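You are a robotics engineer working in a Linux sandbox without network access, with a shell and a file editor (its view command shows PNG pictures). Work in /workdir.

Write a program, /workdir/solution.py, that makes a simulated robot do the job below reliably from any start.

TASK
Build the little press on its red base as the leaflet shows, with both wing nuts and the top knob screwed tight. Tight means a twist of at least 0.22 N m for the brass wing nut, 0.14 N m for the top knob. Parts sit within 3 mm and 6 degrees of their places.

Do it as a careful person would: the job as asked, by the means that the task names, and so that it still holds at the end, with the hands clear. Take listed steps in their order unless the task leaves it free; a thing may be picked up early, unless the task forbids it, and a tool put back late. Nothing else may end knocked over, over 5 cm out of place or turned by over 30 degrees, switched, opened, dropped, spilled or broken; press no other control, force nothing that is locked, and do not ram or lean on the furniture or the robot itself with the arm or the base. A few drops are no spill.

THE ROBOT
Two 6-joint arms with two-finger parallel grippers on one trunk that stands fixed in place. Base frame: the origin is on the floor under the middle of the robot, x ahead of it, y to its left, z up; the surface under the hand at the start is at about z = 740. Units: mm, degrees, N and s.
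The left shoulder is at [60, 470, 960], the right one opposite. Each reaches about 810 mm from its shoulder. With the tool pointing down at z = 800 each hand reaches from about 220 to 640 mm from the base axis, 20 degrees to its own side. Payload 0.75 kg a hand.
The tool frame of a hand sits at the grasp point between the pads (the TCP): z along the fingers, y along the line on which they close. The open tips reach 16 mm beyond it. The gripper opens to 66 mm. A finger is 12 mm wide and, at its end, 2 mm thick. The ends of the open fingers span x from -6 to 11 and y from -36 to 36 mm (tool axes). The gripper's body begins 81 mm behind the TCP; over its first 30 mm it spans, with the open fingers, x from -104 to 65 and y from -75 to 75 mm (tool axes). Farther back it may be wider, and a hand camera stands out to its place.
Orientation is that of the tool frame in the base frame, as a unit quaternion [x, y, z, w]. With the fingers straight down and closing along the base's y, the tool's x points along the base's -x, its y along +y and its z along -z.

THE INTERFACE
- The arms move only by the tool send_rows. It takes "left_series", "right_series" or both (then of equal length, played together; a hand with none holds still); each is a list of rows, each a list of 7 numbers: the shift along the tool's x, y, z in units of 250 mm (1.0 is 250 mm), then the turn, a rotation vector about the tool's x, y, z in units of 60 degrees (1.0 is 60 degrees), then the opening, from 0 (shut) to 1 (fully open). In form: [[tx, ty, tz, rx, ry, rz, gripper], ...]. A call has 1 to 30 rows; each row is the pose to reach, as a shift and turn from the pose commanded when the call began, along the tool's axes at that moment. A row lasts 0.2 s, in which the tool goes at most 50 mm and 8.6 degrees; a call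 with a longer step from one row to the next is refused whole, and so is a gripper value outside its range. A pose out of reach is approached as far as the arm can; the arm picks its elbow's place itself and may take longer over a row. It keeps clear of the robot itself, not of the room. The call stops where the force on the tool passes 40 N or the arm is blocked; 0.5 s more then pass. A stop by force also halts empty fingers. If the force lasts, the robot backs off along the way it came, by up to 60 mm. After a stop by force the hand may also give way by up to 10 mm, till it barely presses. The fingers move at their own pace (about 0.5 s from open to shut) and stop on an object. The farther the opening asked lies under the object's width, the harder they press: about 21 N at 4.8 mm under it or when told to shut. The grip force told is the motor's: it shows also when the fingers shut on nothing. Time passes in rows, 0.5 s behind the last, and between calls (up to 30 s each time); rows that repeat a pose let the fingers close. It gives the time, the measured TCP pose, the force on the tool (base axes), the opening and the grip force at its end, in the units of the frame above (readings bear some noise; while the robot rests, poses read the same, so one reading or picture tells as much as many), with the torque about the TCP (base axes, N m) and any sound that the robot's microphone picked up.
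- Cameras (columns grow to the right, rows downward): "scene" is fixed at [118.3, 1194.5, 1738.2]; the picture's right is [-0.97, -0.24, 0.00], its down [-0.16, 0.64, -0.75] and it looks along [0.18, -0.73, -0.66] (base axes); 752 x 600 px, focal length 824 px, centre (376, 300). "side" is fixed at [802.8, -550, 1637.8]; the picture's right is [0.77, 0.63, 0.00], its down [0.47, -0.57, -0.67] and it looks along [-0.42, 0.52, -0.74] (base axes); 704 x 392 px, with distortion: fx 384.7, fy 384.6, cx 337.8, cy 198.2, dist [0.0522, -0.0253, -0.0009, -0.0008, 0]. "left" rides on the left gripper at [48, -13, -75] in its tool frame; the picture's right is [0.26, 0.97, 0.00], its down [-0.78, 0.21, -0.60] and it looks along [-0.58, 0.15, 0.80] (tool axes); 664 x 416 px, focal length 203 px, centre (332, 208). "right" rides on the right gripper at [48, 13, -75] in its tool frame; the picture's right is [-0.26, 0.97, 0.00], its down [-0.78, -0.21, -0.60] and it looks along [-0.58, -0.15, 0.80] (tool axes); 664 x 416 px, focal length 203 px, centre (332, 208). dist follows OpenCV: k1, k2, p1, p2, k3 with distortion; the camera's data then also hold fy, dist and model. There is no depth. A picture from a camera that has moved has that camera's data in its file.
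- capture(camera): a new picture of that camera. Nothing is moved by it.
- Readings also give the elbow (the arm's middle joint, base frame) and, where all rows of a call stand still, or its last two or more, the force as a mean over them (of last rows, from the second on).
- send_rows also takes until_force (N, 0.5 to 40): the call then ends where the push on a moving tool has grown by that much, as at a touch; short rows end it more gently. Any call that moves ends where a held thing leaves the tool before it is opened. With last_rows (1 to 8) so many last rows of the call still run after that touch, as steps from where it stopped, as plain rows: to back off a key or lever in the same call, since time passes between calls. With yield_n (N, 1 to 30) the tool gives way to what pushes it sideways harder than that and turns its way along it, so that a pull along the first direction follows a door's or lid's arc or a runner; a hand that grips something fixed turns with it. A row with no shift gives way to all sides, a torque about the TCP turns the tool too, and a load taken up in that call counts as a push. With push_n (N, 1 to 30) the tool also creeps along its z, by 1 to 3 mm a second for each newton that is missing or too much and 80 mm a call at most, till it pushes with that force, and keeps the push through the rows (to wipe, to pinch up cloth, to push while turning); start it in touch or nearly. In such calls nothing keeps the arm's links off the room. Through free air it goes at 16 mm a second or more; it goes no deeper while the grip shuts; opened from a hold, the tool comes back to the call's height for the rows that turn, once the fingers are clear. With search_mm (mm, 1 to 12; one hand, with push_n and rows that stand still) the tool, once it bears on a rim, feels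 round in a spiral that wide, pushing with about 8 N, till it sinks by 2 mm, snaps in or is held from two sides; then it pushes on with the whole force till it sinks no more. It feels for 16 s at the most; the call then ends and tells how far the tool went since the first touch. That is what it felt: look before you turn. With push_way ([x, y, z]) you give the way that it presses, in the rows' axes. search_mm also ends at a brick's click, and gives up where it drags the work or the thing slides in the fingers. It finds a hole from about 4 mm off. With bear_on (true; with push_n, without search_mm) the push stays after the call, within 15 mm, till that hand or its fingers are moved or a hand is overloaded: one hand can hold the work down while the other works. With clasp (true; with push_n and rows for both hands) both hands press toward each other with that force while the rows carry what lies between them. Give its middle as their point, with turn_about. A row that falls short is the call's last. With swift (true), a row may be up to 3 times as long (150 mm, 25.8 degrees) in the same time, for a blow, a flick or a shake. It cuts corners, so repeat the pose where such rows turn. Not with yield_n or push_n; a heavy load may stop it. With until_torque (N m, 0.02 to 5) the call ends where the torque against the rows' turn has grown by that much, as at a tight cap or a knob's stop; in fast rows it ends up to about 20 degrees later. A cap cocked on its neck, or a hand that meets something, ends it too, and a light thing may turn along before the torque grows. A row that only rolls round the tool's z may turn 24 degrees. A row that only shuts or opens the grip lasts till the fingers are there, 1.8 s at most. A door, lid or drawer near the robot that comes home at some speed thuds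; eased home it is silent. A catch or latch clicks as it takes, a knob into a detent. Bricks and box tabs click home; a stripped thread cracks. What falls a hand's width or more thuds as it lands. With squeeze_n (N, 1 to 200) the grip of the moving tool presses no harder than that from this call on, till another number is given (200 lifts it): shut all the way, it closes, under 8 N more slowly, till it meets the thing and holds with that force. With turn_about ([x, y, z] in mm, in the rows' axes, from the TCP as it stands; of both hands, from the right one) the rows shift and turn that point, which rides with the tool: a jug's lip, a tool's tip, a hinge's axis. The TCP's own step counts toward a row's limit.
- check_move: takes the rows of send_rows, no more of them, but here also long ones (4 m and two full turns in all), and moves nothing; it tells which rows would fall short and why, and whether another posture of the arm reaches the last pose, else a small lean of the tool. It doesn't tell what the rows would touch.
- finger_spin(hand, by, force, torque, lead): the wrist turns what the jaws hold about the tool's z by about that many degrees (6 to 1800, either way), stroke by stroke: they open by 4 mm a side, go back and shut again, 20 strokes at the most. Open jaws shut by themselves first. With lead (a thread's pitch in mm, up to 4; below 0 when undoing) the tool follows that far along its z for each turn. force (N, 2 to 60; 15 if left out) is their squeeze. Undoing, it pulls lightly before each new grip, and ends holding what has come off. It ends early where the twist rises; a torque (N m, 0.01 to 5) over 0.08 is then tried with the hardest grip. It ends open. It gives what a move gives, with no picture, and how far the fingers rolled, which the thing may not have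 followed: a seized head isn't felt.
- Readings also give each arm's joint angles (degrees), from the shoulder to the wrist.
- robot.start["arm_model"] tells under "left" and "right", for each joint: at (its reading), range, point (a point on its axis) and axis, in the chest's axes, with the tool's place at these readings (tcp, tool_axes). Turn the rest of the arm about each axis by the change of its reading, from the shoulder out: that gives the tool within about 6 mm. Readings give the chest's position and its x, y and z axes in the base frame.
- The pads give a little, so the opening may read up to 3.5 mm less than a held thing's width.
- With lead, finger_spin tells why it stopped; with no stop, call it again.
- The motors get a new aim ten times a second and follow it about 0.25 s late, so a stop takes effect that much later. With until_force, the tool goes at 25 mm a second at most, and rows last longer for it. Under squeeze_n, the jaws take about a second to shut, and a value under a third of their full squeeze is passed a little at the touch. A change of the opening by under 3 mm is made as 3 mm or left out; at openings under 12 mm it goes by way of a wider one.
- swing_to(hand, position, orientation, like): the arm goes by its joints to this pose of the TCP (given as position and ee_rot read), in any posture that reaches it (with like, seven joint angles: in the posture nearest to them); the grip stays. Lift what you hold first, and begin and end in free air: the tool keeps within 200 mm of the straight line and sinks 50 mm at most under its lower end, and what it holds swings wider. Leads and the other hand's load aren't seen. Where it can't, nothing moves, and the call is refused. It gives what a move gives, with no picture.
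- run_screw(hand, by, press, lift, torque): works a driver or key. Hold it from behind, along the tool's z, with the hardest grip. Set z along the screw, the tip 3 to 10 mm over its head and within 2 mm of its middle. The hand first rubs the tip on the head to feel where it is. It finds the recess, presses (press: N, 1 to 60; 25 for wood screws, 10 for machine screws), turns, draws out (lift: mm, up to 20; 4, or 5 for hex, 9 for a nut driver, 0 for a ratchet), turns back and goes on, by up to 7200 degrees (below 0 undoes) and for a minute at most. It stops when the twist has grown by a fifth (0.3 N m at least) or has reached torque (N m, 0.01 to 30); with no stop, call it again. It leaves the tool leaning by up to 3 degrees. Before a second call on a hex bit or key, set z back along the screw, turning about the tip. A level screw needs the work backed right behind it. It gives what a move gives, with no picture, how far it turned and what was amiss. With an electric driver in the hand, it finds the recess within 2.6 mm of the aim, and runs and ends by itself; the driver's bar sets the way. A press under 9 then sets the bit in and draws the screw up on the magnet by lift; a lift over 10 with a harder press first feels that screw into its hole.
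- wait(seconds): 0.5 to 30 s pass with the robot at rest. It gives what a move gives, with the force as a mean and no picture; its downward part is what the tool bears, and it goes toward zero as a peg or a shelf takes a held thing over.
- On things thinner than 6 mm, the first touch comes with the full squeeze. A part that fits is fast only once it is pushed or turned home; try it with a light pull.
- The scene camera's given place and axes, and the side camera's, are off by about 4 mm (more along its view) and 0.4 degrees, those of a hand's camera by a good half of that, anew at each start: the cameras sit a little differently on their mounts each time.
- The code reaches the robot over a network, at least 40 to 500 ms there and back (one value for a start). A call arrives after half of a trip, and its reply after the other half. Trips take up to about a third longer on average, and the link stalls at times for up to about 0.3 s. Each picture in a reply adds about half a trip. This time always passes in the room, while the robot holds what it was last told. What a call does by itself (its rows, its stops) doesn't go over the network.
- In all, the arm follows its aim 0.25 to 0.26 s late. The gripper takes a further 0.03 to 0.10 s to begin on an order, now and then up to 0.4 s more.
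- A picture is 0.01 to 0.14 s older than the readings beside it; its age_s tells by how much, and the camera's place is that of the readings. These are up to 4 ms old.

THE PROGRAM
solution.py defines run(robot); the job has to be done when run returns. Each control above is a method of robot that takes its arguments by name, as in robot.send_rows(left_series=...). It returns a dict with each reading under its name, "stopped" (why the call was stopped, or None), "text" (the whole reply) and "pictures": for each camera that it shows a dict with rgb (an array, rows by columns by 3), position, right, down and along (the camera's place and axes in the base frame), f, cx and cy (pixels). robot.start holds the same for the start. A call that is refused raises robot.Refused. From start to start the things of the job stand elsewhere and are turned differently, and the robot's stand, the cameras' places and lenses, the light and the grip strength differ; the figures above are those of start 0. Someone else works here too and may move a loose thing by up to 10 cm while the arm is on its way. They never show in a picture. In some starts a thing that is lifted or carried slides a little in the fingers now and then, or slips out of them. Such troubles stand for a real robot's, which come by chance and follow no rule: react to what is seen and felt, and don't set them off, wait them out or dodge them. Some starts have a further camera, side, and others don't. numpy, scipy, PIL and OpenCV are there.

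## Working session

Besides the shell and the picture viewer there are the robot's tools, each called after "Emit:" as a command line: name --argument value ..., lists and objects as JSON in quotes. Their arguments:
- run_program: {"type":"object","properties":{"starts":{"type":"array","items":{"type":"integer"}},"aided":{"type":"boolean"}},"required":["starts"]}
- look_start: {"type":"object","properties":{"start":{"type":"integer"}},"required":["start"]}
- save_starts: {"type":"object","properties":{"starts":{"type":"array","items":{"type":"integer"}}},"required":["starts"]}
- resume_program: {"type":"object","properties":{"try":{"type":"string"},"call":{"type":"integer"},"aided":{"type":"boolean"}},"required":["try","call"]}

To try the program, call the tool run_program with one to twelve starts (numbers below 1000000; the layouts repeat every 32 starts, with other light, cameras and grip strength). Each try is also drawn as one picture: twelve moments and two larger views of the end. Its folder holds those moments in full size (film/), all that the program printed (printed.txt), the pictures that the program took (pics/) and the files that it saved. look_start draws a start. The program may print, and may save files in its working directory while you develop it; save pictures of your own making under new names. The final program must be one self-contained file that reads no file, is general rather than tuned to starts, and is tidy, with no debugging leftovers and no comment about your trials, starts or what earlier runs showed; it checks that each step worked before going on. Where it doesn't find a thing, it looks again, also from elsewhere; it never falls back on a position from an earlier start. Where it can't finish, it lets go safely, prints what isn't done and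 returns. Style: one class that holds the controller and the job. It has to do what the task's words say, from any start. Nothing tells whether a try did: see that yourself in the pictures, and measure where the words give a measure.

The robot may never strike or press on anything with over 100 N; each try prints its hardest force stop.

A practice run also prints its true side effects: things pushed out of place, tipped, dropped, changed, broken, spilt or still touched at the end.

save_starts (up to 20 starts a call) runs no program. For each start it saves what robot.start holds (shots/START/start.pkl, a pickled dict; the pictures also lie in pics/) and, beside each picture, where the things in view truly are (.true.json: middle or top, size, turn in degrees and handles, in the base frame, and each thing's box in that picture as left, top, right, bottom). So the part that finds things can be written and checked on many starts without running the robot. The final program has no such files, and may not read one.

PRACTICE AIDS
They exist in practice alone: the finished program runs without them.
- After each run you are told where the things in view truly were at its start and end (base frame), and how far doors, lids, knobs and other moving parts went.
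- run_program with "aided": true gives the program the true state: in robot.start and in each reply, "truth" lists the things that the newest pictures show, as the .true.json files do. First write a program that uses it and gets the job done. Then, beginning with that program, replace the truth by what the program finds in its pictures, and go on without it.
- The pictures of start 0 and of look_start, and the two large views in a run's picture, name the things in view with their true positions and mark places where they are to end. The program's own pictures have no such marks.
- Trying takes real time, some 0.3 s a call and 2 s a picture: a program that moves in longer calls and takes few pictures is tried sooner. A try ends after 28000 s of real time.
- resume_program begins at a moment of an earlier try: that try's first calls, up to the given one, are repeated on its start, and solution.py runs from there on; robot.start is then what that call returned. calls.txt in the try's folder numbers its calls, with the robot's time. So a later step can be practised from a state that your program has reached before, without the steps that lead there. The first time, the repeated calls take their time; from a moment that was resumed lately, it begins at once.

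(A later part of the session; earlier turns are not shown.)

```bash
cd /workdir/dev; cat src/65_hands.py
```

```text
    def bodies(self, *without):
        """The shapes and poses of all that stands on the table."""
        fixed = [(SHAPES[name], pose) for name, pose in (('base', self.base), ('leaflet', self.leaflet))
                 if pose is not None]
        away = (*without, *(arm.held for arm in self.arms))
        return fixed + [(part.kind.shape, part.pose) for part in self.parts if all(part is not it for it in away)]

    def forget(self, part):
        self.mistakes.append((part.kind, apply(part.pose, part.kind.middle)[:2]))
        self.parts = [other for other in self.parts if other is not part]

    def travel(self, arm, tool):
        """Takes the tool to a pose through free air, with the other arm out of the way."""
        for other in self.arms:
            if other is not arm:
                self.park(other)
        self.go_round(arm, joints_for(arm, tool))

    def park(self, arm):
        if not arm.parked:
            self.go_round(arm, PARKED * arm.mirror)
            arm.parked = True

    @staticmethod
    def outline(arm):
        """Points on the fingers and on what they hold."""
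        points = finger_points(max(arm.gap, arm.opening * FULL_GAP))
        return np.vstack([points, apply(arm.grip, arm.held.kind.points)]) if arm.held else points

    def go_round(self, arm, joints):
        path = room_in_joints(joints) > -8 and find_path(arm, joints, self.outline(arm), height_map(self.bodies()))
        if not path:
            raise RuntimeError('there is no free way')
        arm.parked = False
        self.drive(arm, path, hold=1)

    def slide(self, arm, *goals):
        """Takes the tool through poses along straight lines."""
        path = [arm.joints]
        for goal in goals:
            path += list(straight(arm, tool_pose(arm, path[-1]), goal))
        self.drive(arm, path[1:])

    def stand_off(self, arm, tool, away):
        """A tool pose drawn back along its axis, or upward where there is more room that way."""
        ways = [away * np.array(way) for way in (-tool[:3, Z], (0, 0, 1), -tool[:3, Z] / 2)]
        tools = np.array([shift(*way) @ tool for way in ways])
        joints = joints_for(arm, tools)
        clear = arm_clearance(arm, np.nan_to_num(joints), self.outline(arm), height_map(self.bodies()))
        return tools[(np.minimum(clear, 6) + np.minimum(room_in_joints(joints) + 5, 0) * 5 - (0, 0.5, 3)).argmax()]

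    def back_off(self, arm, away):
        self.slide(arm, self.stand_off(arm, tool_pose(arm), away))

    @staticmethod
    def nudged(arm, ways, twist, point):
        """The motors' aims that shift a point of the tool by each of the ways, and turn it about the upright.

        The sideways part is left to the wrist, whose joints have the least play.
        """
        aim = forward(arm.aim)
        wrist, lever = apply(aim, -HAND[:3, 3]), aim[:3, :3] @ (point + HAND[:3, 3])
        poses = []
        for way in np.reshape(ways, (-1, 3)):
            spin = (np.radians(twist) * lever + (-way[1], way[0], 0)) / lever[2]
            rise = shift(z=way[2] - np.cross(spin, lever)[2])
            poses.append(rise @ from_twist(np.r_[wrist, np.degrees(spin)]) @ shift(*-wrist) @ aim)
        aims = backward(np.array(poses))
        if np.isnan(aims).any():
            raise RuntimeError('it is out of reach')
        return aims

    def nudge(self, arm, ways, twist=0.0, point=FINGERTIP):
        if self.send(arm, self.nudged(arm, ways, twist, point)):
            raise RuntimeError('the arm was stopped on its way')

    @staticmethod
    def miss(arm, goal, point):
        tool = tool_pose(arm)
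        return apply(goal, point) - apply(tool, point), to_twist(goal @ inverse(tool))[3:]

    @staticmethod
    def upward_force(arm):
        return arm.reply[arm.side + '_contact_force'][2]

    def bears(self, arm):
        return self.upward_force(arm) > arm.free_force + 4

    def step_down(self, arm, goal, point, depth):
        """One step down, steered toward goal. Returns how far the tool sank."""
        way, spin = self.miss(arm, goal, point)
        self.nudge(arm, (*np.clip(0.7 * way[:2], -2, 2), -depth), 0.6 * spin[2], point)
        sunk = self.miss(arm, goal, point)[0][2] - way[2]
        if depth > 1 and sunk > 0.7 * depth:
            arm.free_force = np.clip((arm.free_force + self.upward_force(arm)) / 2, 2, 8)
        return sunk

    def settle(self, arm, goal, within, below, point=FINGERTIP):
        """Brings the tool to a pose from above, till a point of it is within so much sideways and in height."""
        touches = 0
        for step in range(14):
            way, spin = self.miss(arm, goal, point)
            aside, loose = np.hypot(*way[:2]), 1 + step / 10 + 0.5 * (touches > 0)
            if (aside < within * loose and abs(spin[2]) < (within + 0.3) * loose
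                    and -below - 2.5 * (touches > 0) < way[2] < below * loose):
                return
            if touches > 1 or not -14 < way[2] < below * loose or aside > 7 or np.linalg.norm(spin) > 3:
                self.slide(arm, *[shift(z=up) @ goal for up in ((16, 7) if way[2] > -14 else (7,))])
                touches = 0
            else:
                depth = max(-0.6 * way[2], 0)
                stuck = self.step_down(arm, goal, point, depth) < 0.5 * depth
                touches = touches + 1 if stuck and self.bears(arm) else 0
        raise RuntimeError('the hand does not come to rest in its place')

    def lower(self, arm, goal, point, slack=0.0, deepest=6):
        """Steers the tool down till it bears on something. Returns how high over goal it stays."""
        while (height := -self.miss(arm, goal, point)[0][2]) > -deepest and slack < (3 if self.bears(arm) else 13):
            slack = max(slack + 2.5 - self.step_down(arm, goal, point, 2.5), 0)
        return height

    def raise_to(self, arm, goal, point):
        for _ in range(15):
            if self.miss(arm, goal, point)[0][2] < 0.5:
                return
            self.step_down(arm, goal, point, -2.5)

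    def wiggle(self, arm, radius, point):
        angles = np.arange(1, 17) * np.pi / 4
        radii = radius * np.minimum(1, np.linspace(0.4, 1.4, 16))
        ways = np.c_[radii * np.cos(angles), radii * np.sin(angles), 0 * angles]
        self.nudge(arm, np.vstack([ways, np.zeros(3)]), 0, point)

    # -------------------------------------------------------------- looking

    def look(self, arm):
        picture = self.robot.capture(camera=arm.side)['pictures'][arm.side]
        arm.joints = backward(inverse(arm.shoulder) @ given_pose(picture) @ inverse(arm.given_mount))
        view = make_view(picture, tool_pose(arm) @ arm.mount)
        hide_fingers(view, arm.mount, arm.gap)
        return view

    def fixed_view(self, camera):
        picture = self.robot.capture(camera=camera)['pictures'][camera]
        return make_view(picture, given_pose(picture))

    def fixed_views(self):
        """Pictures of the cameras in the room, each set right by the base once that is known."""
        views = [self.fixed_view(camera) for camera in self.cameras]
        return views if self.base is None else self.set_right(views)

    def set_right(self, views):
        sound = []
        for view in views:
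            fit = fit_base(view, self.base, spread(10, 10, 4, .3, .3, .3), 25, self.bodies()[2:])
            if fit.quality > 0.25 and fit.weight > 80:
                view.pose = self.base @ inverse(fit.pose) @ view.pose
                sound.append(view)
        return sound

    def survey(self, round_number):
        """Pictures of the whole table, from other places in each round."""
        views = []
        for arm in self.arms:
            self.set_opening(arm, FULL_GAP)
            for joints in SURVEY + ELSEWHERE[round_number % len(ELSEWHERE)]:
                with suppress(RuntimeError):
                    self.travel(arm, tool_pose(arm, joints * arm.mirror))
                    views.append(self.look(arm))
            self.park(arm)
        return views + self.fixed_views()

    def take_stock(self):
        """Finds the loose parts: those that are still where they were, and the others anew."""
        for round_number in range(len(ELSEWHERE)):
            views = self.survey(round_number)
            if round_number == 0:
                self.leaflet = next(pose for pose in (find_leaflet(views, self.base), self.leaflet) if pose is not None)
                self.parts = [part for part in self.parts if part.seat is not None or self.is_there(part, views)]
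            for name in 2 * ('wheel', 'hoop', 'beam', 'stave', 'nut', 'knob', 'plate'):
                while self.missing(KINDS[name]) and self.find_another(KINDS[name], views):
                    pass
            if not any(map(self.missing, KINDS.values())):
                return

    def is_there(self, part, views):
        others = self.bodies(part)
        fits = [fit_part(view, part.kind, part.pose, spread(1, 1, 1, .5, .5, 1), others)
                for view in nearest_views(views, part.kind, spot_of(part.kind, part.pose), others)]
        return bool(fits) and np.mean([fit.quality for fit in fits]) > 0.35

    def missing(self, kind):
        return len(kind.seats) - sum(part.kind is kind for part in self.parts)

    def find_another(self, kind, views):
        """Adds the likeliest part of this kind that the pictures show on the table. Returns whether there is one."""
        best, most = None, 0.0
        for place, score in islice(likely_places(views, kind.name, self.bodies()), 4):
            score *= 0.6 ** sum(other is kind and np.linalg.norm(at - place) < 20 for other, at in self.mistakes)
            if 0.7 * score > most:
                pose, quality = identify(views, kind, place, self.bodies())
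                middles = [(apply(part.pose, part.kind.middle) - apply(pose, kind.middle))[:2] for part in self.parts]
                if quality > 0.28 and quality * score > most and all(np.linalg.norm(way) > 12 for way in middles):
                    best, most = pose, quality * score
        if most:
            self.parts.append(SimpleNamespace(kind=kind, pose=best, seat=None, done=False, turned=0.0))
        return most > 0

    def measure(self, view, part, guesses, slides, doubt):
        """Fits a part to a picture, from its present pose and from the likeliest of the guesses."""
        others = self.bodies(part)
        fit = fit_part(view, part.kind, part.pose, doubt, others)
        for guess in search_shape([view], part.kind.shape, guesses, slides, others)[:2]:
            if np.abs(to_twist(inverse(fit.pose) @ guess)).max() > 2:
                other = fit_part(view, part.kind, guess, 4 * doubt, others)
                swing = tilt_of(inverse(part.pose) @ other.pose)
                if other.sound and other.quality > fit.quality + 0.03 + swing / 120:
                    fit = other
        if fit.sound:
            part.pose = fit.pose
        return fit

    def measure_lying(self, arm, part, reach):
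        """Measures a part that has been lying about, in whichever way it may have come to lie."""
        view, kind = self.look(arm), part.kind
        fit = self.measure(view, part, [part.pose], level_slides(reach, 1.5), spread(2, 2, 1, 1, 1, 4))
        other, = fit_resting([view], kind, spot_of(kind, part.pose), reach, self.bodies(part))
        if other.sound and other.quality > fit.quality + 0.03:
            part.pose = other.pose
        elif not fit.sound:
            self.forget(part)
            raise RuntimeError('it is not where it was')

    def measure_held(self, arm, view, *grips):
        """Measures how a part sits in the fingers, in which it may have slid or swung."""
        part, tool = arm.held, tool_pose(arm)
        part.pose = tool @ arm.grip
        swings = np.r_[turn(Y, np.arange(-24, 25, 8)), turn(X, np.array([-18, -12, -6, 6, 12, 18]))]
        guesses = [*shift(*PAD) @ swings @ shift(*-PAD) @ arm.grip, *grips]
        lever = np.kron(np.eye(2), part.pose[:3, :3]) @ carry_over(inverse(arm.grip) @ shift(*PAD))
        doubt = lever @ spread(1.5, .15, 1.5, .7, 1.5, .2 + arm.plan.width / 50) @ lever.T
        self.measure(view, part, tool @ np.array(guesses), level_slides(6, 1) @ tool[:3, [X, Z, Y]].T, doubt)
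        arm.grip = inverse(tool) @ part.pose

    def base_error(self, view, others):
        """The move that takes the base from where it is to where this picture has it."""
        fit = fit_shape(view, SHAPES['base'], self.base, spread(.7, .7, .7, .15, .15, .15), others, (3, 2, 2))
        return fit.pose @ inverse(self.base) if fit.quality > 0.3 else np.eye(4)

    def sight_seat(self, view, part, place, rise=0):
        """Whether a picture shows a part at its place in the press; it is then taken to be there."""
        error = self.base_error(view, self.bodies()[2:])
        fit = fit_seated(view, part.kind, error @ place, rise, self.bodies(part))
        off = to_twist(inverse(error @ place) @ fit.pose)
        if fit.sound and np.linalg.norm(off[:2]) < 2.5 and tilt_of(fit.pose) < 5:
            part.pose = place @ shift(z=off[2] * (rise > 0)) @ turn(Z, yaw_of(inverse(place) @ fit.pose) * part.kind.round)
            return True
        return False

    def check_seat(self, arm, part, place, rise=0):
        """Makes sure that a part is at its place, looking from elsewhere if need be, or finds how it lies instead."""
        views = [self.look(arm)]
        others = self.look_round(self.arms, apply(place, part.kind.middle), (80, 110), 8)
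        while not self.sight_seat(views[-1], part, place, rise):
            if len(views) == 3 or (more := next(others, None)) is None:
                guesses = [shift(z=up) @ place for up in (0, 6, 12)]
                if not any([self.measure(view, part, guesses, level_slides(8, 1), spread(2, 2, 3, 3, 3, 4)).sound
                            for view in views]):
                    self.forget(part)
                raise RuntimeError('it does not sit right')
            views.append(more[1])

    # -------------------------------------------------------------- taking and setting down

    @staticmethod
    def grasp_pose(plan):
        """The tool pose for a grasp on a part as it lies, with the fingertips clear of the table."""
        part, level = plan.part, levelled(plan.part.kind, plan.part.pose) @ plan.grasp
        tool = shift(*apply(part.pose @ plan.grasp, PAD) - apply(level, PAD)) @ level
        lowest = apply(tool, finger_points(plan.width + part.kind.spare))[:, 2].min()
        return shift(z=max(TABLE_Z + 1.5 - lowest, 0)) @ tool

    def pick_up(self, plan):
        """Takes a part in the planned grasp. Returns False if it lies otherwise than the plan assumed."""
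        arm, part, planned = plan.arm, plan.part, self.grasp_pose(plan)
        self.set_opening(arm, FULL_GAP)
        self.travel(arm, self.stand_off(arm, planned, 95 if part.kind.name == 'beam' else 60))
        self.measure_lying(arm, part, 20)
        change = to_twist(inverse(planned) @ self.grasp_pose(plan))
        if np.linalg.norm(change[:3]) > 9 or np.linalg.norm(change[3:]) > 12:
            return False
        self.set_opening(arm, plan.width + part.kind.spare)
        self.slide(arm, self.stand_off(arm, self.grasp_pose(plan), 25))
        self.measure(self.look(arm), part, [part.pose], level_slides(6, 1), spread(2, 2, .7, .7, .7, 4))
        goal = self.grasp_pose(plan)
        self.settle(arm, goal, 1.0, 2.0)
        if tilt_of(part.pose) > 45 and apply(goal, FINGERTIP)[2] < TABLE_Z + 8:
            self.lower(arm, goal, FINGERTIP)
            self.relax(arm)
        self.set_gap(arm, 0, hold=2)
        if not plan.width - 5 < arm.gap < plan.width + 3 or arm.gap < plan.width / 2:
            self.set_gap(arm, plan.width + part.kind.spare)
            raise RuntimeError('the grip missed')
        untouched = inverse(tool_pose(arm)) @ part.pose
        off = to_twist(shift(*-PAD) @ untouched @ plan.grasp @ shift(*PAD))
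        arm.held, arm.plan = part, plan
        arm.grip = shift(*PAD) @ from_twist(off * (1, 0, 1, 1, 1, 0)) @ shift(*-PAD) @ inverse(plan.grasp)
        self.slide(arm, shift(z=18) @ tool_pose(arm))
        self.measure_held(arm, self.look(arm), untouched)
        return True

    @staticmethod
    def tool_for(arm, target):
        """The tool pose that puts the held part at target; a round part may stay turned as it is."""
        spin = yaw_of(arm.plan.grasp @ arm.grip) if arm.held.kind.round else 0
        return target @ turn(Z, spin) @ inverse(arm.grip)

    def let_go(self, arm, spare):
        part = arm.held
        part.pose = tool_pose(arm) @ arm.grip
        self.relax(arm)
        arm.held, arm.free_force = None, 3.5
        self.set_gap(arm, arm.plan.width + spare, hold=1)
        self.back_off(arm, 85 if part.kind.name == 'beam' else 45)

    def set_down(self, arm, target):
        """Sets the held part down on the table; one that is to tip into its rest is not pressed on it."""
        self.travel(arm, shift(z=25) @ self.tool_for(arm, target))
        self.measure_held(arm, self.look(arm))
        goal = self.tool_for(arm, target)
        self.slide(arm, shift(z=6) @ goal)
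        tipping = nearest_rest(arm.held.kind, target)[2, :3] @ target[2, :3] < 0.98
        self.lower(arm, goal, arm.grip[:3, 3], deepest=-1 if tipping else 6)
        self.let_go(arm, arm.held.kind.spare)

    def put_aside(self, arm):
        """Sets the held part down on a free spot, as upright as the grip allows, or where it came from."""
        kind, layers = arm.held.kind, height_map(self.bodies())
        puts = np.vstack([[levelled(kind, arm.plan.origin)], free_places(kind, kind.stands, layers, self.base)[0]])
        costs = station_costs(arm, puts @ inverse(arm.grip), arm.plan.width + kind.spare, 15, layers, 8)
        for best in (costs + tilt_of(puts) / 10).argsort()[:4]:
            with suppress(RuntimeError):
                if arm.held:
                    self.set_down(arm, puts[best])
        if arm.held:
            self.lower(arm, shift(z=TABLE_Z - arm.held.pose[2, 3]) @ tool_pose(arm), FINGERTIP)
            self.let_go(arm, kind.spare)

    def relay(self, plan):
        """Sets the held part down on the table, to be taken again in another grasp."""
        self.set_down(plan.arm, plan.target)
        plan.part.pose = plan.rest
        self.measure_lying(plan.arm, plan.part, 20)

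    # -------------------------------------------------------------- fitting parts into the press

    def sight_place(self, arm, target):
        """Looks at the held part and at the base. Returns the tool pose that puts the part at target."""
        view = self.look(arm)
        self.measure_held(arm, view)
        error = self.base_error(view, self.bodies()[2:] + [(arm.held.kind.shape, arm.held.pose)])
        return self.tool_for(arm, error @ target)

    def bring_in(self, plan):
        """Lowers the held part into its place, aiming a little to another side in each further attempt."""
        arm, kind = plan.arm, plan.part.kind
        self.travel(arm, shift(z=kind.entry + 25) @ self.tool_for(arm, plan.target))
        for attempt in range(7):
            pivot = shift(z=kind.foot[2] or 400) @ turn(Z, 137.5 * attempt)
            target = plan.target @ pivot @ turn(X, np.degrees(1.4 * (attempt > 1) / pivot[2, 3])) @ inverse(pivot)
            goal = self.sight_place(arm, target)
            self.slide(arm, *[shift(z=kind.entry + up) @ goal for up in (20, 11)])
            goal = self.sight_place(arm, target)
            point = apply(arm.grip, kind.foot)
            self.settle(arm, shift(z=kind.entry + 6) @ goal, 0.7, 4, point)
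            left = self.lower(arm, goal, point)
            for radius in (2, 3.5):
                if left > 2.5:
                    self.wiggle(arm, radius, point)
                    left = self.lower(arm, goal, point, 2)
            if left < 2.5 and (not kind.pitch or self.catch_thread(arm, point)):
                if kind.name == 'hoop':
                    self.raise_to(arm, goal, point)
                return
            self.slide(arm, shift(z=kind.entry + 12 - max(left, 0)) @ tool_pose(arm))
        raise RuntimeError('it does not go in')

    def catch_thread(self, arm, point):
        """Gives the held part its first turn on the stud, and tries with a light pull whether it holds."""
        tool = tool_pose(arm)
        axis = apply(tool, point)
        turns = turn(Z, -np.linspace(0, FIRST_TURN, 10)[1:])
        path = joints_for(arm, shift(*axis - (0, 0, 2)) @ turns @ shift(*-axis) @ tool)
        self.drive(arm, path[np.logical_and.accumulate(room_in_joints(path) > -7)], free=False)
        height = apply(tool_pose(arm), point)[2]
        for _ in range(12):
            self.nudge(arm, (0, 0, 3), 0, point)
            if self.upward_force(arm) < -10:
                return True
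            if apply(tool_pose(arm), point)[2] > height + 4:
                break
        return False

    def fit_in(self, plan):
        arm, part, kind = plan.arm, plan.part, plan.part.kind
        self.bring_in(plan)
        self.let_go(arm, kind.spare if kind.pitch else min(kind.spare, 16))
        place = plan.target if kind.pitch else shift(z=-kind.drop) @ plan.target
        part.pose = place
        self.check_seat(arm, part, place)
        part.seat, part.done = plan.seat, not kind.pitch
        self.shunned[kind.name][:] = 0
```

```bash
cd /workdir/dev; cat src/50_plan.py; cat src/55_find.py
```

```text
# ------------------------------------------------------------------ grasps and plans

PAD = np.array([3.6, 0.0, 11.0])
RELAY_COST = 5.0
FIRST_TURN = 60
TABLE_FRONT = 200
BEAM_SEAT = shift(z=74) @ turn(Z, 90)


def around(angles, x=0.0, z=0.0):
    """Places at radius x and height z whose y lies along the radius."""
    return turn(Z, np.array(angles, float)) @ shift(x, 0, z) @ turn(Z, -90)


def grasp_family(places, width, most_lean, cost=0.0, final=True, step=10.0):
    """Tool poses that close along the y of the places. Only final ones can bring a part into the press."""
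    leans = np.unique(np.linspace(-most_lean, most_lean, 2 * round(most_lean / step) + 1))
    return [(place @ turn(Z, half) @ turn(Y, lean) @ DOWN @ shift(*-PAD), width, cost, final)
            for place in places for half in (0, 180) for lean in leans]


def stave_grasps():
    """Grasps on a stave's slats, the dearer the more the hand camera then looks along the stave."""
    for slat in (-22.6, 0, 22.6):
        for pose, width, _, final in grasp_family(shift(-STAVE_RADIUS) @ around([slat], 49.9, 70), 8, 70):
            corners = apply(inverse(pose), box(-8, -8, -28, 28, 0, 80)[:4]).reshape(2, 2, 3) - CAMERA
            near_edge = corners[corners[:, 1, 0].argmax()]
            foot, top = np.degrees(np.arctan2(near_edge[:, 0], near_edge[:, 2]))
            yield pose, width, abs(slat) / 30 + 3 * ramp(foot - top, 15, 0), final


def resting(shape, tilt):
    """The pose of a shape, tilted so, that lies on the table with its middle over the origin."""
    corners = apply(tilt, shape.corners)
    return shift(*-(corners.min(0) + corners.max(0))[:2] / 2, -corners[:, 2].min()) @ tilt


def make_kind(name, seats, grasps, period, entry, spare, look_alike=0, drop=0.0, foot=(0, 0, 0), pitch=0.0,
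              axis=X, rests=(0,), rolls=(0,), puts=((0, 0),)):
    """What there is to know about one kind of part.

    seats: its places on the base; drop: how high over them it is let go; entry: how much higher
    its point foot first meets them; period and look_alike: the turns after which it fits and looks
    the same again; spare: how much wider than the part the fingers open; pitch: that of its thread;
    rests: the tilts about axis in which it may lie, and rolls: how it may then roll;
    puts: the tilts in which it may be set down, each with the one in which it then comes to rest.
    """
    shape = SHAPES[name]
    points = thinned(shape.points, 7)
    nearness = cKDTree(points)
    grasps = [grasp for grasp in grasps if nearness.query(apply(grasp[0], HAND_BODY))[0].min() > THICK + 8]
    poses, widths, costs, final = (np.array(column) for column in zip(*grasps))
    lies = []
    for tilt in rests:
        for roll in rolls if tilt == 90 else (0,):
            rest = resting(shape, turn(axis, tilt) @ turn(Z, roll))
            span = 360 if tilt % 180 else look_alike
            count = max(1, round(np.radians(span) * np.hypot(*apply(rest, points)[:, :2].T).max() / 7.5))
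            lies.append(turn(Z, (np.arange(count) - count // 2) * span / count) @ rest)
    return SimpleNamespace(
        name=name, shape=shape, points=points, radius=np.hypot(*points[:, :2].T).max(), seats=seats,
        middle=(points.min(0) + points.max(0)) / 2, turns=turn(Z, np.arange(0, 360, period)), round=period <= 20,
        entry=entry, spare=spare, drop=drop, foot=foot, pitch=pitch, look_alike=look_alike, lies=lies,
        rests=[resting(shape, turn(axis, tilt)) for tilt in rests],
        stands=np.array([[resting(shape, turn(axis, tilt)) for tilt in put] for put in puts]),
        grasps=poses, widths=widths, costs=costs, final=final)


HALF_ROUND = range(0, 180, 30)
KINDS = {kind.name: kind for kind in (
    make_kind('plate', [shift(z=FLOOR_Z)], grasp_family(around(HALF_ROUND, z=18), 15.4, 52),
              period=15, entry=6, spare=24),
    make_kind('stave', list(turn(Z, np.arange(5) * 72) @ shift(STAVE_RADIUS + 0.2, 0, FLOOR_Z)),
              [*stave_grasps(), *grasp_family([shift(-3.5, 0, 70)], 57, 126, 4)],
              period=360, entry=7.5, spare=20, look_alike=360,
              axis=Y, rests=(0, 90, -90), puts=((0, 0), (90, 90), (-90, -90))),
    make_kind('hoop', [shift(z=72)], grasp_family(around(range(0, 360, 20), 58.1, 10), 3.2, 42),
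              period=20, entry=5, spare=20, drop=19),
    make_kind('beam', [BEAM_SEAT],
              grasp_family(around([90], z=59), 32, 63) + grasp_family(around(HALF_ROUND, z=85), 15, 63, 2, False),
              period=180, entry=31, spare=24, look_alike=180, foot=(0, 0, 50)),
    make_kind('nut', [shift(0, side * POST_Y, 146) for side in (-1, 1)],
              grasp_family(around([0], z=14.5), 41.5, 170, step=5)
              + grasp_family([shift(0, 2, 5.6) @ turn(X, -90)], 11.3, 35, 3, False, 5)
              + grasp_family(shift([-5, 5], 0, 10.5) @ turn(X, -90) @ turn(Z, [-52, 52]), 34, 60, 2, False, 5),
              period=15, entry=2, spare=16, look_alike=180, drop=7, pitch=1.25,
              rests=(0, 90, 119), rolls=(0, -14, 14), puts=((0, 0), (18, 0), (35, 0), (90, 90), (119, 119))),
    make_kind('wheel', [BEAM_SEAT @ shift(z=96)],
              grasp_family(around([a + b for a in (22, 45, 68) for b in range(0, 360, 90)], 41, 7), 8, 50),
              period=90, entry=13.5, spare=18, look_alike=90),
    make_kind('knob', [BEAM_SEAT @ shift(z=108)],
              grasp_family(around(HALF_ROUND[1:], z=18), 26, 52) + grasp_family(around([0], z=18), 26, 179),
              period=15, entry=2, spare=20, drop=6, pitch=1.0,
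              rests=(0, 62, 90, 180), puts=((0, 0), (18, 0), (62, 62), (90, 90))))}


def nearest_rest(kind, pose):
    return max(kind.rests, key=lambda rest: rest[2, :3] @ pose[2, :3])


def spot_of(kind, pose):
    """The place on the table at which a part's nearest way to rest comes nearest to pose."""
    rest = nearest_rest(kind, pose)
    spot = pose @ inverse(rest)
    yaw = turn(Z, np.degrees(np.arctan2(spot[1, 0] - spot[0, 1], spot[0, 0] + spot[1, 1])))
    return shift(*(apply(pose, kind.middle) - apply(yaw @ rest, kind.middle))[:2], TABLE_Z) @ yaw


def levelled(kind, pose):
    """A part's pose without the slant that it cannot have, or need not be gripped with, on the table."""
    level = spot_of(kind, pose) @ nearest_rest(kind, pose)
    rise = apply(pose, kind.middle)[2] - apply(level, kind.middle)[2]
    return shift(z=rise) @ level if rise < 5 and level[2, :3] @ pose[2, :3] > 0.92 else pose


def station_costs(arm, tools, gap, lift, layers, leeway):
    """How awkward each tool pose is, with the way up from it; infinite where it is not to be had."""
    lean, points = 180 - tilt_of(tools), finger_points(gap)
    costs = np.full(lean.shape, np.inf)
    steep = lean < 75
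    joints = joints_for(arm, tools[steep])
    room = np.minimum(room_in_joints(joints), room_in_joints(joints_for(arm, shift(z=lift) @ tools[steep])))
    awkward = np.square(np.maximum(10 - room, 0) / 7) + np.square(lean[steep] / 30) + np.square(joints[:, 5] / 170)
    awkward[room < -5] = np.inf
    within = np.flatnonzero(room >= -5)
    for first in range(0, len(within), 300):
        some = within[first:first + 300]
        clear = arm_clearance(arm, joints[some], points, layers)
        awkward[some] += np.where(clear < 0, np.inf, 12 * np.square(np.maximum(1 - clear / leeway, 0)))
    costs[steep] = awkward
    return costs


def grasp_costs(arms, kind, poses, spare, lift, layers, leeway=8):
    """The cost of each grasp on a part at each of the poses: poses by arms by grasps."""
    costs = np.zeros((len(poses), len(arms), len(kind.grasps)))
    for width in np.unique(kind.widths):
        tools, gap = poses[:, None] @ kind.grasps[kind.widths == width], min(width + spare, FULL_GAP)
        for number, arm in enumerate(arms):
            costs[:, number, kind.widths == width] = station_costs(arm, tools, gap, lift, layers, leeway)
    return costs


def goal_costs(arms, kind, seat, layers):
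    """The poses in which a part may be let go over a seat, and the cost of each grasp there."""
    goals = shift(z=kind.drop) @ seat @ kind.turns
    costs = np.where(kind.final, grasp_costs(arms, kind, goals, 10, kind.entry + 25, layers, 3.5), np.inf)
    if kind.pitch:
        steps = FIRST_TURN * len(goals) // 360
        costs = np.max([np.roll(costs, step, 0) for step in range(steps + 1)], 0)
        for number, arm in enumerate(arms):
            roll = joints_for(arm, goals[:, None] @ kind.grasps)[..., 5]
            costs[:, number][roll > JOINT_HIGH[5] - FIRST_TURN] = np.inf
    return goals, costs


def free_places(kind, ways, layers, base):
    """Poses, spread over the free table, in which a part may be set down in these ways, and those it then rests in."""
    taken = (layers[0] > TABLE_Z).astype(np.uint8).reshape(MAP_SIZE)
    taken[:int(base[0, 3] - TABLE_FRONT + 10 + kind.middle[2] - MAP_CORNER[0]) // MAP_CELL] = 1
    free = cv2.distanceTransform(1 - taken, cv2.DIST_L2, 3) * MAP_CELL

    def room(points):
        return free[tuple(np.moveaxis((points[..., :2] - MAP_CORNER) // MAP_CELL, -1, 0).astype(int))]

    count, apart, yaw_step = (24, 60, 30) if len(ways) * len(kind.grasps) < 400 else (10, 85, 72)
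    spots = np.mgrid[-180:170:10, -500:501:10].reshape(2, -1).T + base[:2, 3]
    merit = np.minimum(room(spots) - kind.radius, 45) - np.abs(spots[:, 1]) / 12 - spots[:, 0] / 20
    merit[room(spots) < min(kind.radius, 60) + 14] = -np.inf
    chosen = []
    while len(chosen) < count and np.isfinite(merit.max()):
        chosen.append(spots[merit.argmax()])
        merit[np.linalg.norm(spots - chosen[-1], axis=1) < apart] = -np.inf
    places = np.array([shift(*spot, TABLE_Z) @ turn(Z, yaw) @ way
                       for spot in chosen for yaw in range(0, 360, yaw_step) for way in ways]).reshape(-1, 2, 4, 4)
    return places[room(apply(places, kind.points)).min((1, 2)) > 12].swapaxes(0, 1)


def relay_costs(arms, kind, puts, stands, at_goals, layers):
    """The cost of each grasp for setting a part down in each of the puts and going on from there."""
    at_puts = grasp_costs(arms, kind, puts, kind.spare, 15, layers)
    at_stands = at_puts[cKDTree(puts.reshape(-1, 16)).query(stands.reshape(-1, 16))[1]] + kind.costs
    finish = np.where((tilt_of(stands) < 10)[:, None, None], at_goals.min(0), np.inf)
    via = np.full(at_puts.shape, np.inf)
    for _ in range(3):
        rest = (at_stands + np.minimum(finish, via.min(0))).min((1, 2), keepdims=True)
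        via = at_puts + rest + RELAY_COST
    return via


def plan_leg(arms, part, at_start, targets, rests, onward):
    """The best of the moves that take a part to one of the targets, from which the onward costs are given."""
    total = at_start + onward
    target, arm, grasp = np.unravel_index(total.argmin(), total.shape)
    return SimpleNamespace(part=part, cost=total.min(), arm=arms[arm], grasp=part.kind.grasps[grasp], seat=None,
                           width=part.kind.widths[grasp], origin=part.pose, target=targets[target], rest=rests[target])


def cheapest(plans):
    return min(plans, key=lambda plan: plan.cost)


# ------------------------------------------------------------------ finding things

GRID_STEP = 3
GRID = np.moveaxis(np.mgrid[200:850:GRID_STEP, -780:700:GRID_STEP], 0, -1)
SIGNS = {'base': (RED, 18, 72), 'beam': (WOOD, 11, 43), 'wheel': (RED, 10, 45), 'hoop': (None, 14, 58),
         'plate': (None, 2, 40), 'stave': (WOOD, 10, 26), 'nut': (BRASS, 9, 10), 'knob': (BLACK, 16, 11)}


def likeness(view, pixels, paint):
    """How much the pixels look like a paint, from 0 to 1."""
    red, green, blue = np.moveaxis(np.log(pick_pixels(view.rgb, pixels) / view.white + 0.05), -1, 0)
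    warm, yellow = red - green, green - blue
    if paint == RED:
        return ramp(warm - np.maximum(yellow, 0), 0.2, 0.5)
    if paint == WOOD:
        return ramp(warm, 0.05, 0.13) * ramp(yellow, 0.05, 0.12) * ramp(yellow - warm, 0.45, 0.2)
    if paint == BRASS:
        return ramp(yellow - 0.8 * warm, 0.15, 0.45) * ramp(warm, 0, 0.1)
    return ramp(green, -0.45, -0.85) * ramp(warm + yellow, 0.15, 0)


def cover(view, bodies):
    """A mask of the pixels that show the fingers or one of the bodies."""
    mask = view.hidden.copy()
    for shape, pose in seen_from(view, bodies):
        for corners in shape.pieces:
            corners = apply(pose, corners)
            if corners[:, 2].min() > 20:
                cv2.fillConvexPoly(mask, cv2.convexHull(project(view, corners).round().astype(np.int32)), 1)
    return cv2.dilate(mask, np.ones((3, 3), np.uint8))


def likely_places(views, name, others=()):
    """Places on the table, the likeliest first, that show a thing's sign: a disc of its paint, or a rim."""
    paint, height, radius = SIGNS[name]
    total, count = 0, 0.7
    for view in views:
        pixels, seen = pixels_of(view, apply(inverse(view.pose), np.insert(GRID, 2, TABLE_Z + height, -1)))
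        seen &= pick_pixels(cover(view, others), pixels) == 0
        if paint is None:
            slopes = np.gradient(cv2.remap(view.tones, pixels.astype(np.float32), None, cv2.INTER_LINEAR), axis=(0, 1))
            slopes = slopes[0] + 1j * slopes[1]
            sign = np.square(slopes).sum(-1) / (np.square(np.abs(slopes)).sum(-1) + 0.03 ** 2)
        else:
            sign = likeness(view, pixels, paint)
        total, count = total + sign * seen, count + seen
    x, y = np.mgrid[-33:34, -33:34] * GRID_STEP
    signs, apart = total / count, np.hypot(x, y) - radius
    if paint is None:
        rim = np.exp(2j * np.arctan2(y, x) - np.square(apart / 2.5)) * GRID_STEP ** 2 / (28 * radius)
        scores = sum(cv2.filter2D(np.array(part(signs)), -1, np.array(part(rim))) for part in (np.real, np.imag))
    else:
        inner, outer = (cv2.filter2D(signs, -1, area / area.sum()) for area in (apart < 0, abs(apart - 18) < 6))
        off_table = np.maximum(np.median(inner, 0), np.median(inner, 1)[:, None])
        scores = inner - 0.8 * outer - 3 * off_table
    while scores.max() > 0.08:
        place = GRID[np.unravel_index(scores.argmax(), scores.shape)]
        yield place, scores.max()
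        scores[np.linalg.norm(GRID - place, axis=-1) < 25] = 0


def find_base(views):
    """The base's pose, or None."""
    for place, _ in islice(likely_places(views, 'base'), 3):
        fits = [fit_base(view, shift(*place, TABLE_Z), spread(10, 10, .1, .1, .1, .1), 30) for view in views]
        fit = max(fits, key=lambda fit: fit.quality * (fit.weight > 150))
        if fit.quality > 0.35 and fit.weight > 150:
            return shift(*fit.pose[:2, 3], TABLE_Z)
    return None


def fit_base(view, guess, doubt, reach, others=(), reaches=(5, 3, 2, 2)):
    slides = level_slides(reach, max(1.5, reach / 18))
    guess = search_shape([view], SHAPES['base'], [guess], slides, others, 400)[0]
    return fit_shape(view, SHAPES['base'], guess, doubt, others, reaches)


def fit_base_freely(view, guess, reach):
    """Fits the base for a camera that may be turned far from where it is taken to be."""
    doubt = spread(20, 20, 20, 5, 5, 5)
    rough = fit_base(view, guess, doubt, reach, reaches=(10, 7, 5, 3))
    return max((fit_shape(view, SHAPES['base'], rough.pose @ turn(Z, yaw), doubt, reaches=(7, 5, 3, 2, 2))
                for yaw in (0, -7, 7, -14, 14)), key=lambda fit: fit.quality)


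def find_leaflet(views, base):
    """The pose of the leaflet, which stands behind the base, or None."""
    shape, guesses = SHAPES['leaflet'], base @ shift(280) @ turn(Z, np.arange(-24, 25, 2))
    fits = [fit_shape(view, shape, search_shape([view], shape, guesses, level_slides(140, 4))[0],
                      spread(10, 10, 3, .3, 1, 2)) for view in views]
    best = max(fits, key=lambda fit: fit.quality * (fit.weight > 70))
    return best.pose if best.quality > 0.5 else None


def fit_part(view, kind, guess, doubt, others):
    """Fits a part to a picture, doubt being given along the base's axes."""
    level = np.kron(np.eye(2), guess[:3, :3].T)
    doubt = level @ doubt @ level.T + spread(0, 0, 0, 0, 0, 5 * kind.round)
    fit = fit_shape(view, kind.shape, guess, doubt, others)
    fit.sound = fit.quality > 0.3 and fit.weight > 12
    return fit


def fit_resting(views, kind, spot, reach, others, rests=None):
    """Fits a part that lies near a spot on the table, in whichever way. Returns its fit in each view."""
    guesses = np.concatenate([spot @ lies for lies in kind.lies[:rests]])
    found = search_shape(views, kind.shape, guesses, level_slides(reach, 1.5), others, 100)
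    guesses = [*found, *guesses][:3]
    tries = [[fit_part(view, kind, guess, spread(4, 4, 1, *[.7 + tilt_of(guess) / 30] * 2, 8), others)
              for view in views] for guess in guesses]
    return max(tries, key=lambda fits: sum(fit.quality * fit.sound for fit in fits))


def fit_seated(view, kind, place, rise, others):
    """Fits a part that should be at a place in the press, or on its stud up to rise over that place."""
    guesses = [place]
    if kind.pitch:
        spins = turn(Z, np.arange(0, max(kind.look_alike, 1), 15))
        slides = np.outer(np.arange(rise + 1), (0, 0, 1))
        guesses = search_shape([view], kind.shape, place @ spins, slides, others)[:2]
    doubt = spread(.6, .6, .6, .6, .6, 5 if kind.pitch else 1.5)
    return max((fit_part(view, kind, guess, doubt, others) for guess in guesses), key=lambda fit: fit.quality)


def nearest_views(views, kind, spot, others, count=3):
    """The views that show most of a part at a spot."""
    shown = [expected_edges(view, kind.shape, inverse(view.pose) @ spot @ kind.rests[0], seen_from(view, others)).weight.sum()
             * view.focal / (inverse(view.pose) @ spot)[2, 3] for view in views]
    return [views[number] for number in np.argsort(shown)[::-1][:count] if shown[number] > 0]


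def identify(views, kind, place, others):
    """The pose of a part of this kind near a place on the table, and how well it fits the pictures."""
    spot = shift(*place, TABLE_Z)
    views = nearest_views(views, kind, spot, others)
    if not views:
        return spot, 0.0
    fits = fit_resting(views, kind, spot, 18, others)
    return max(fits, key=lambda fit: fit.quality * fit.sound).pose, np.mean([fit.quality * fit.sound for fit in fits])
```

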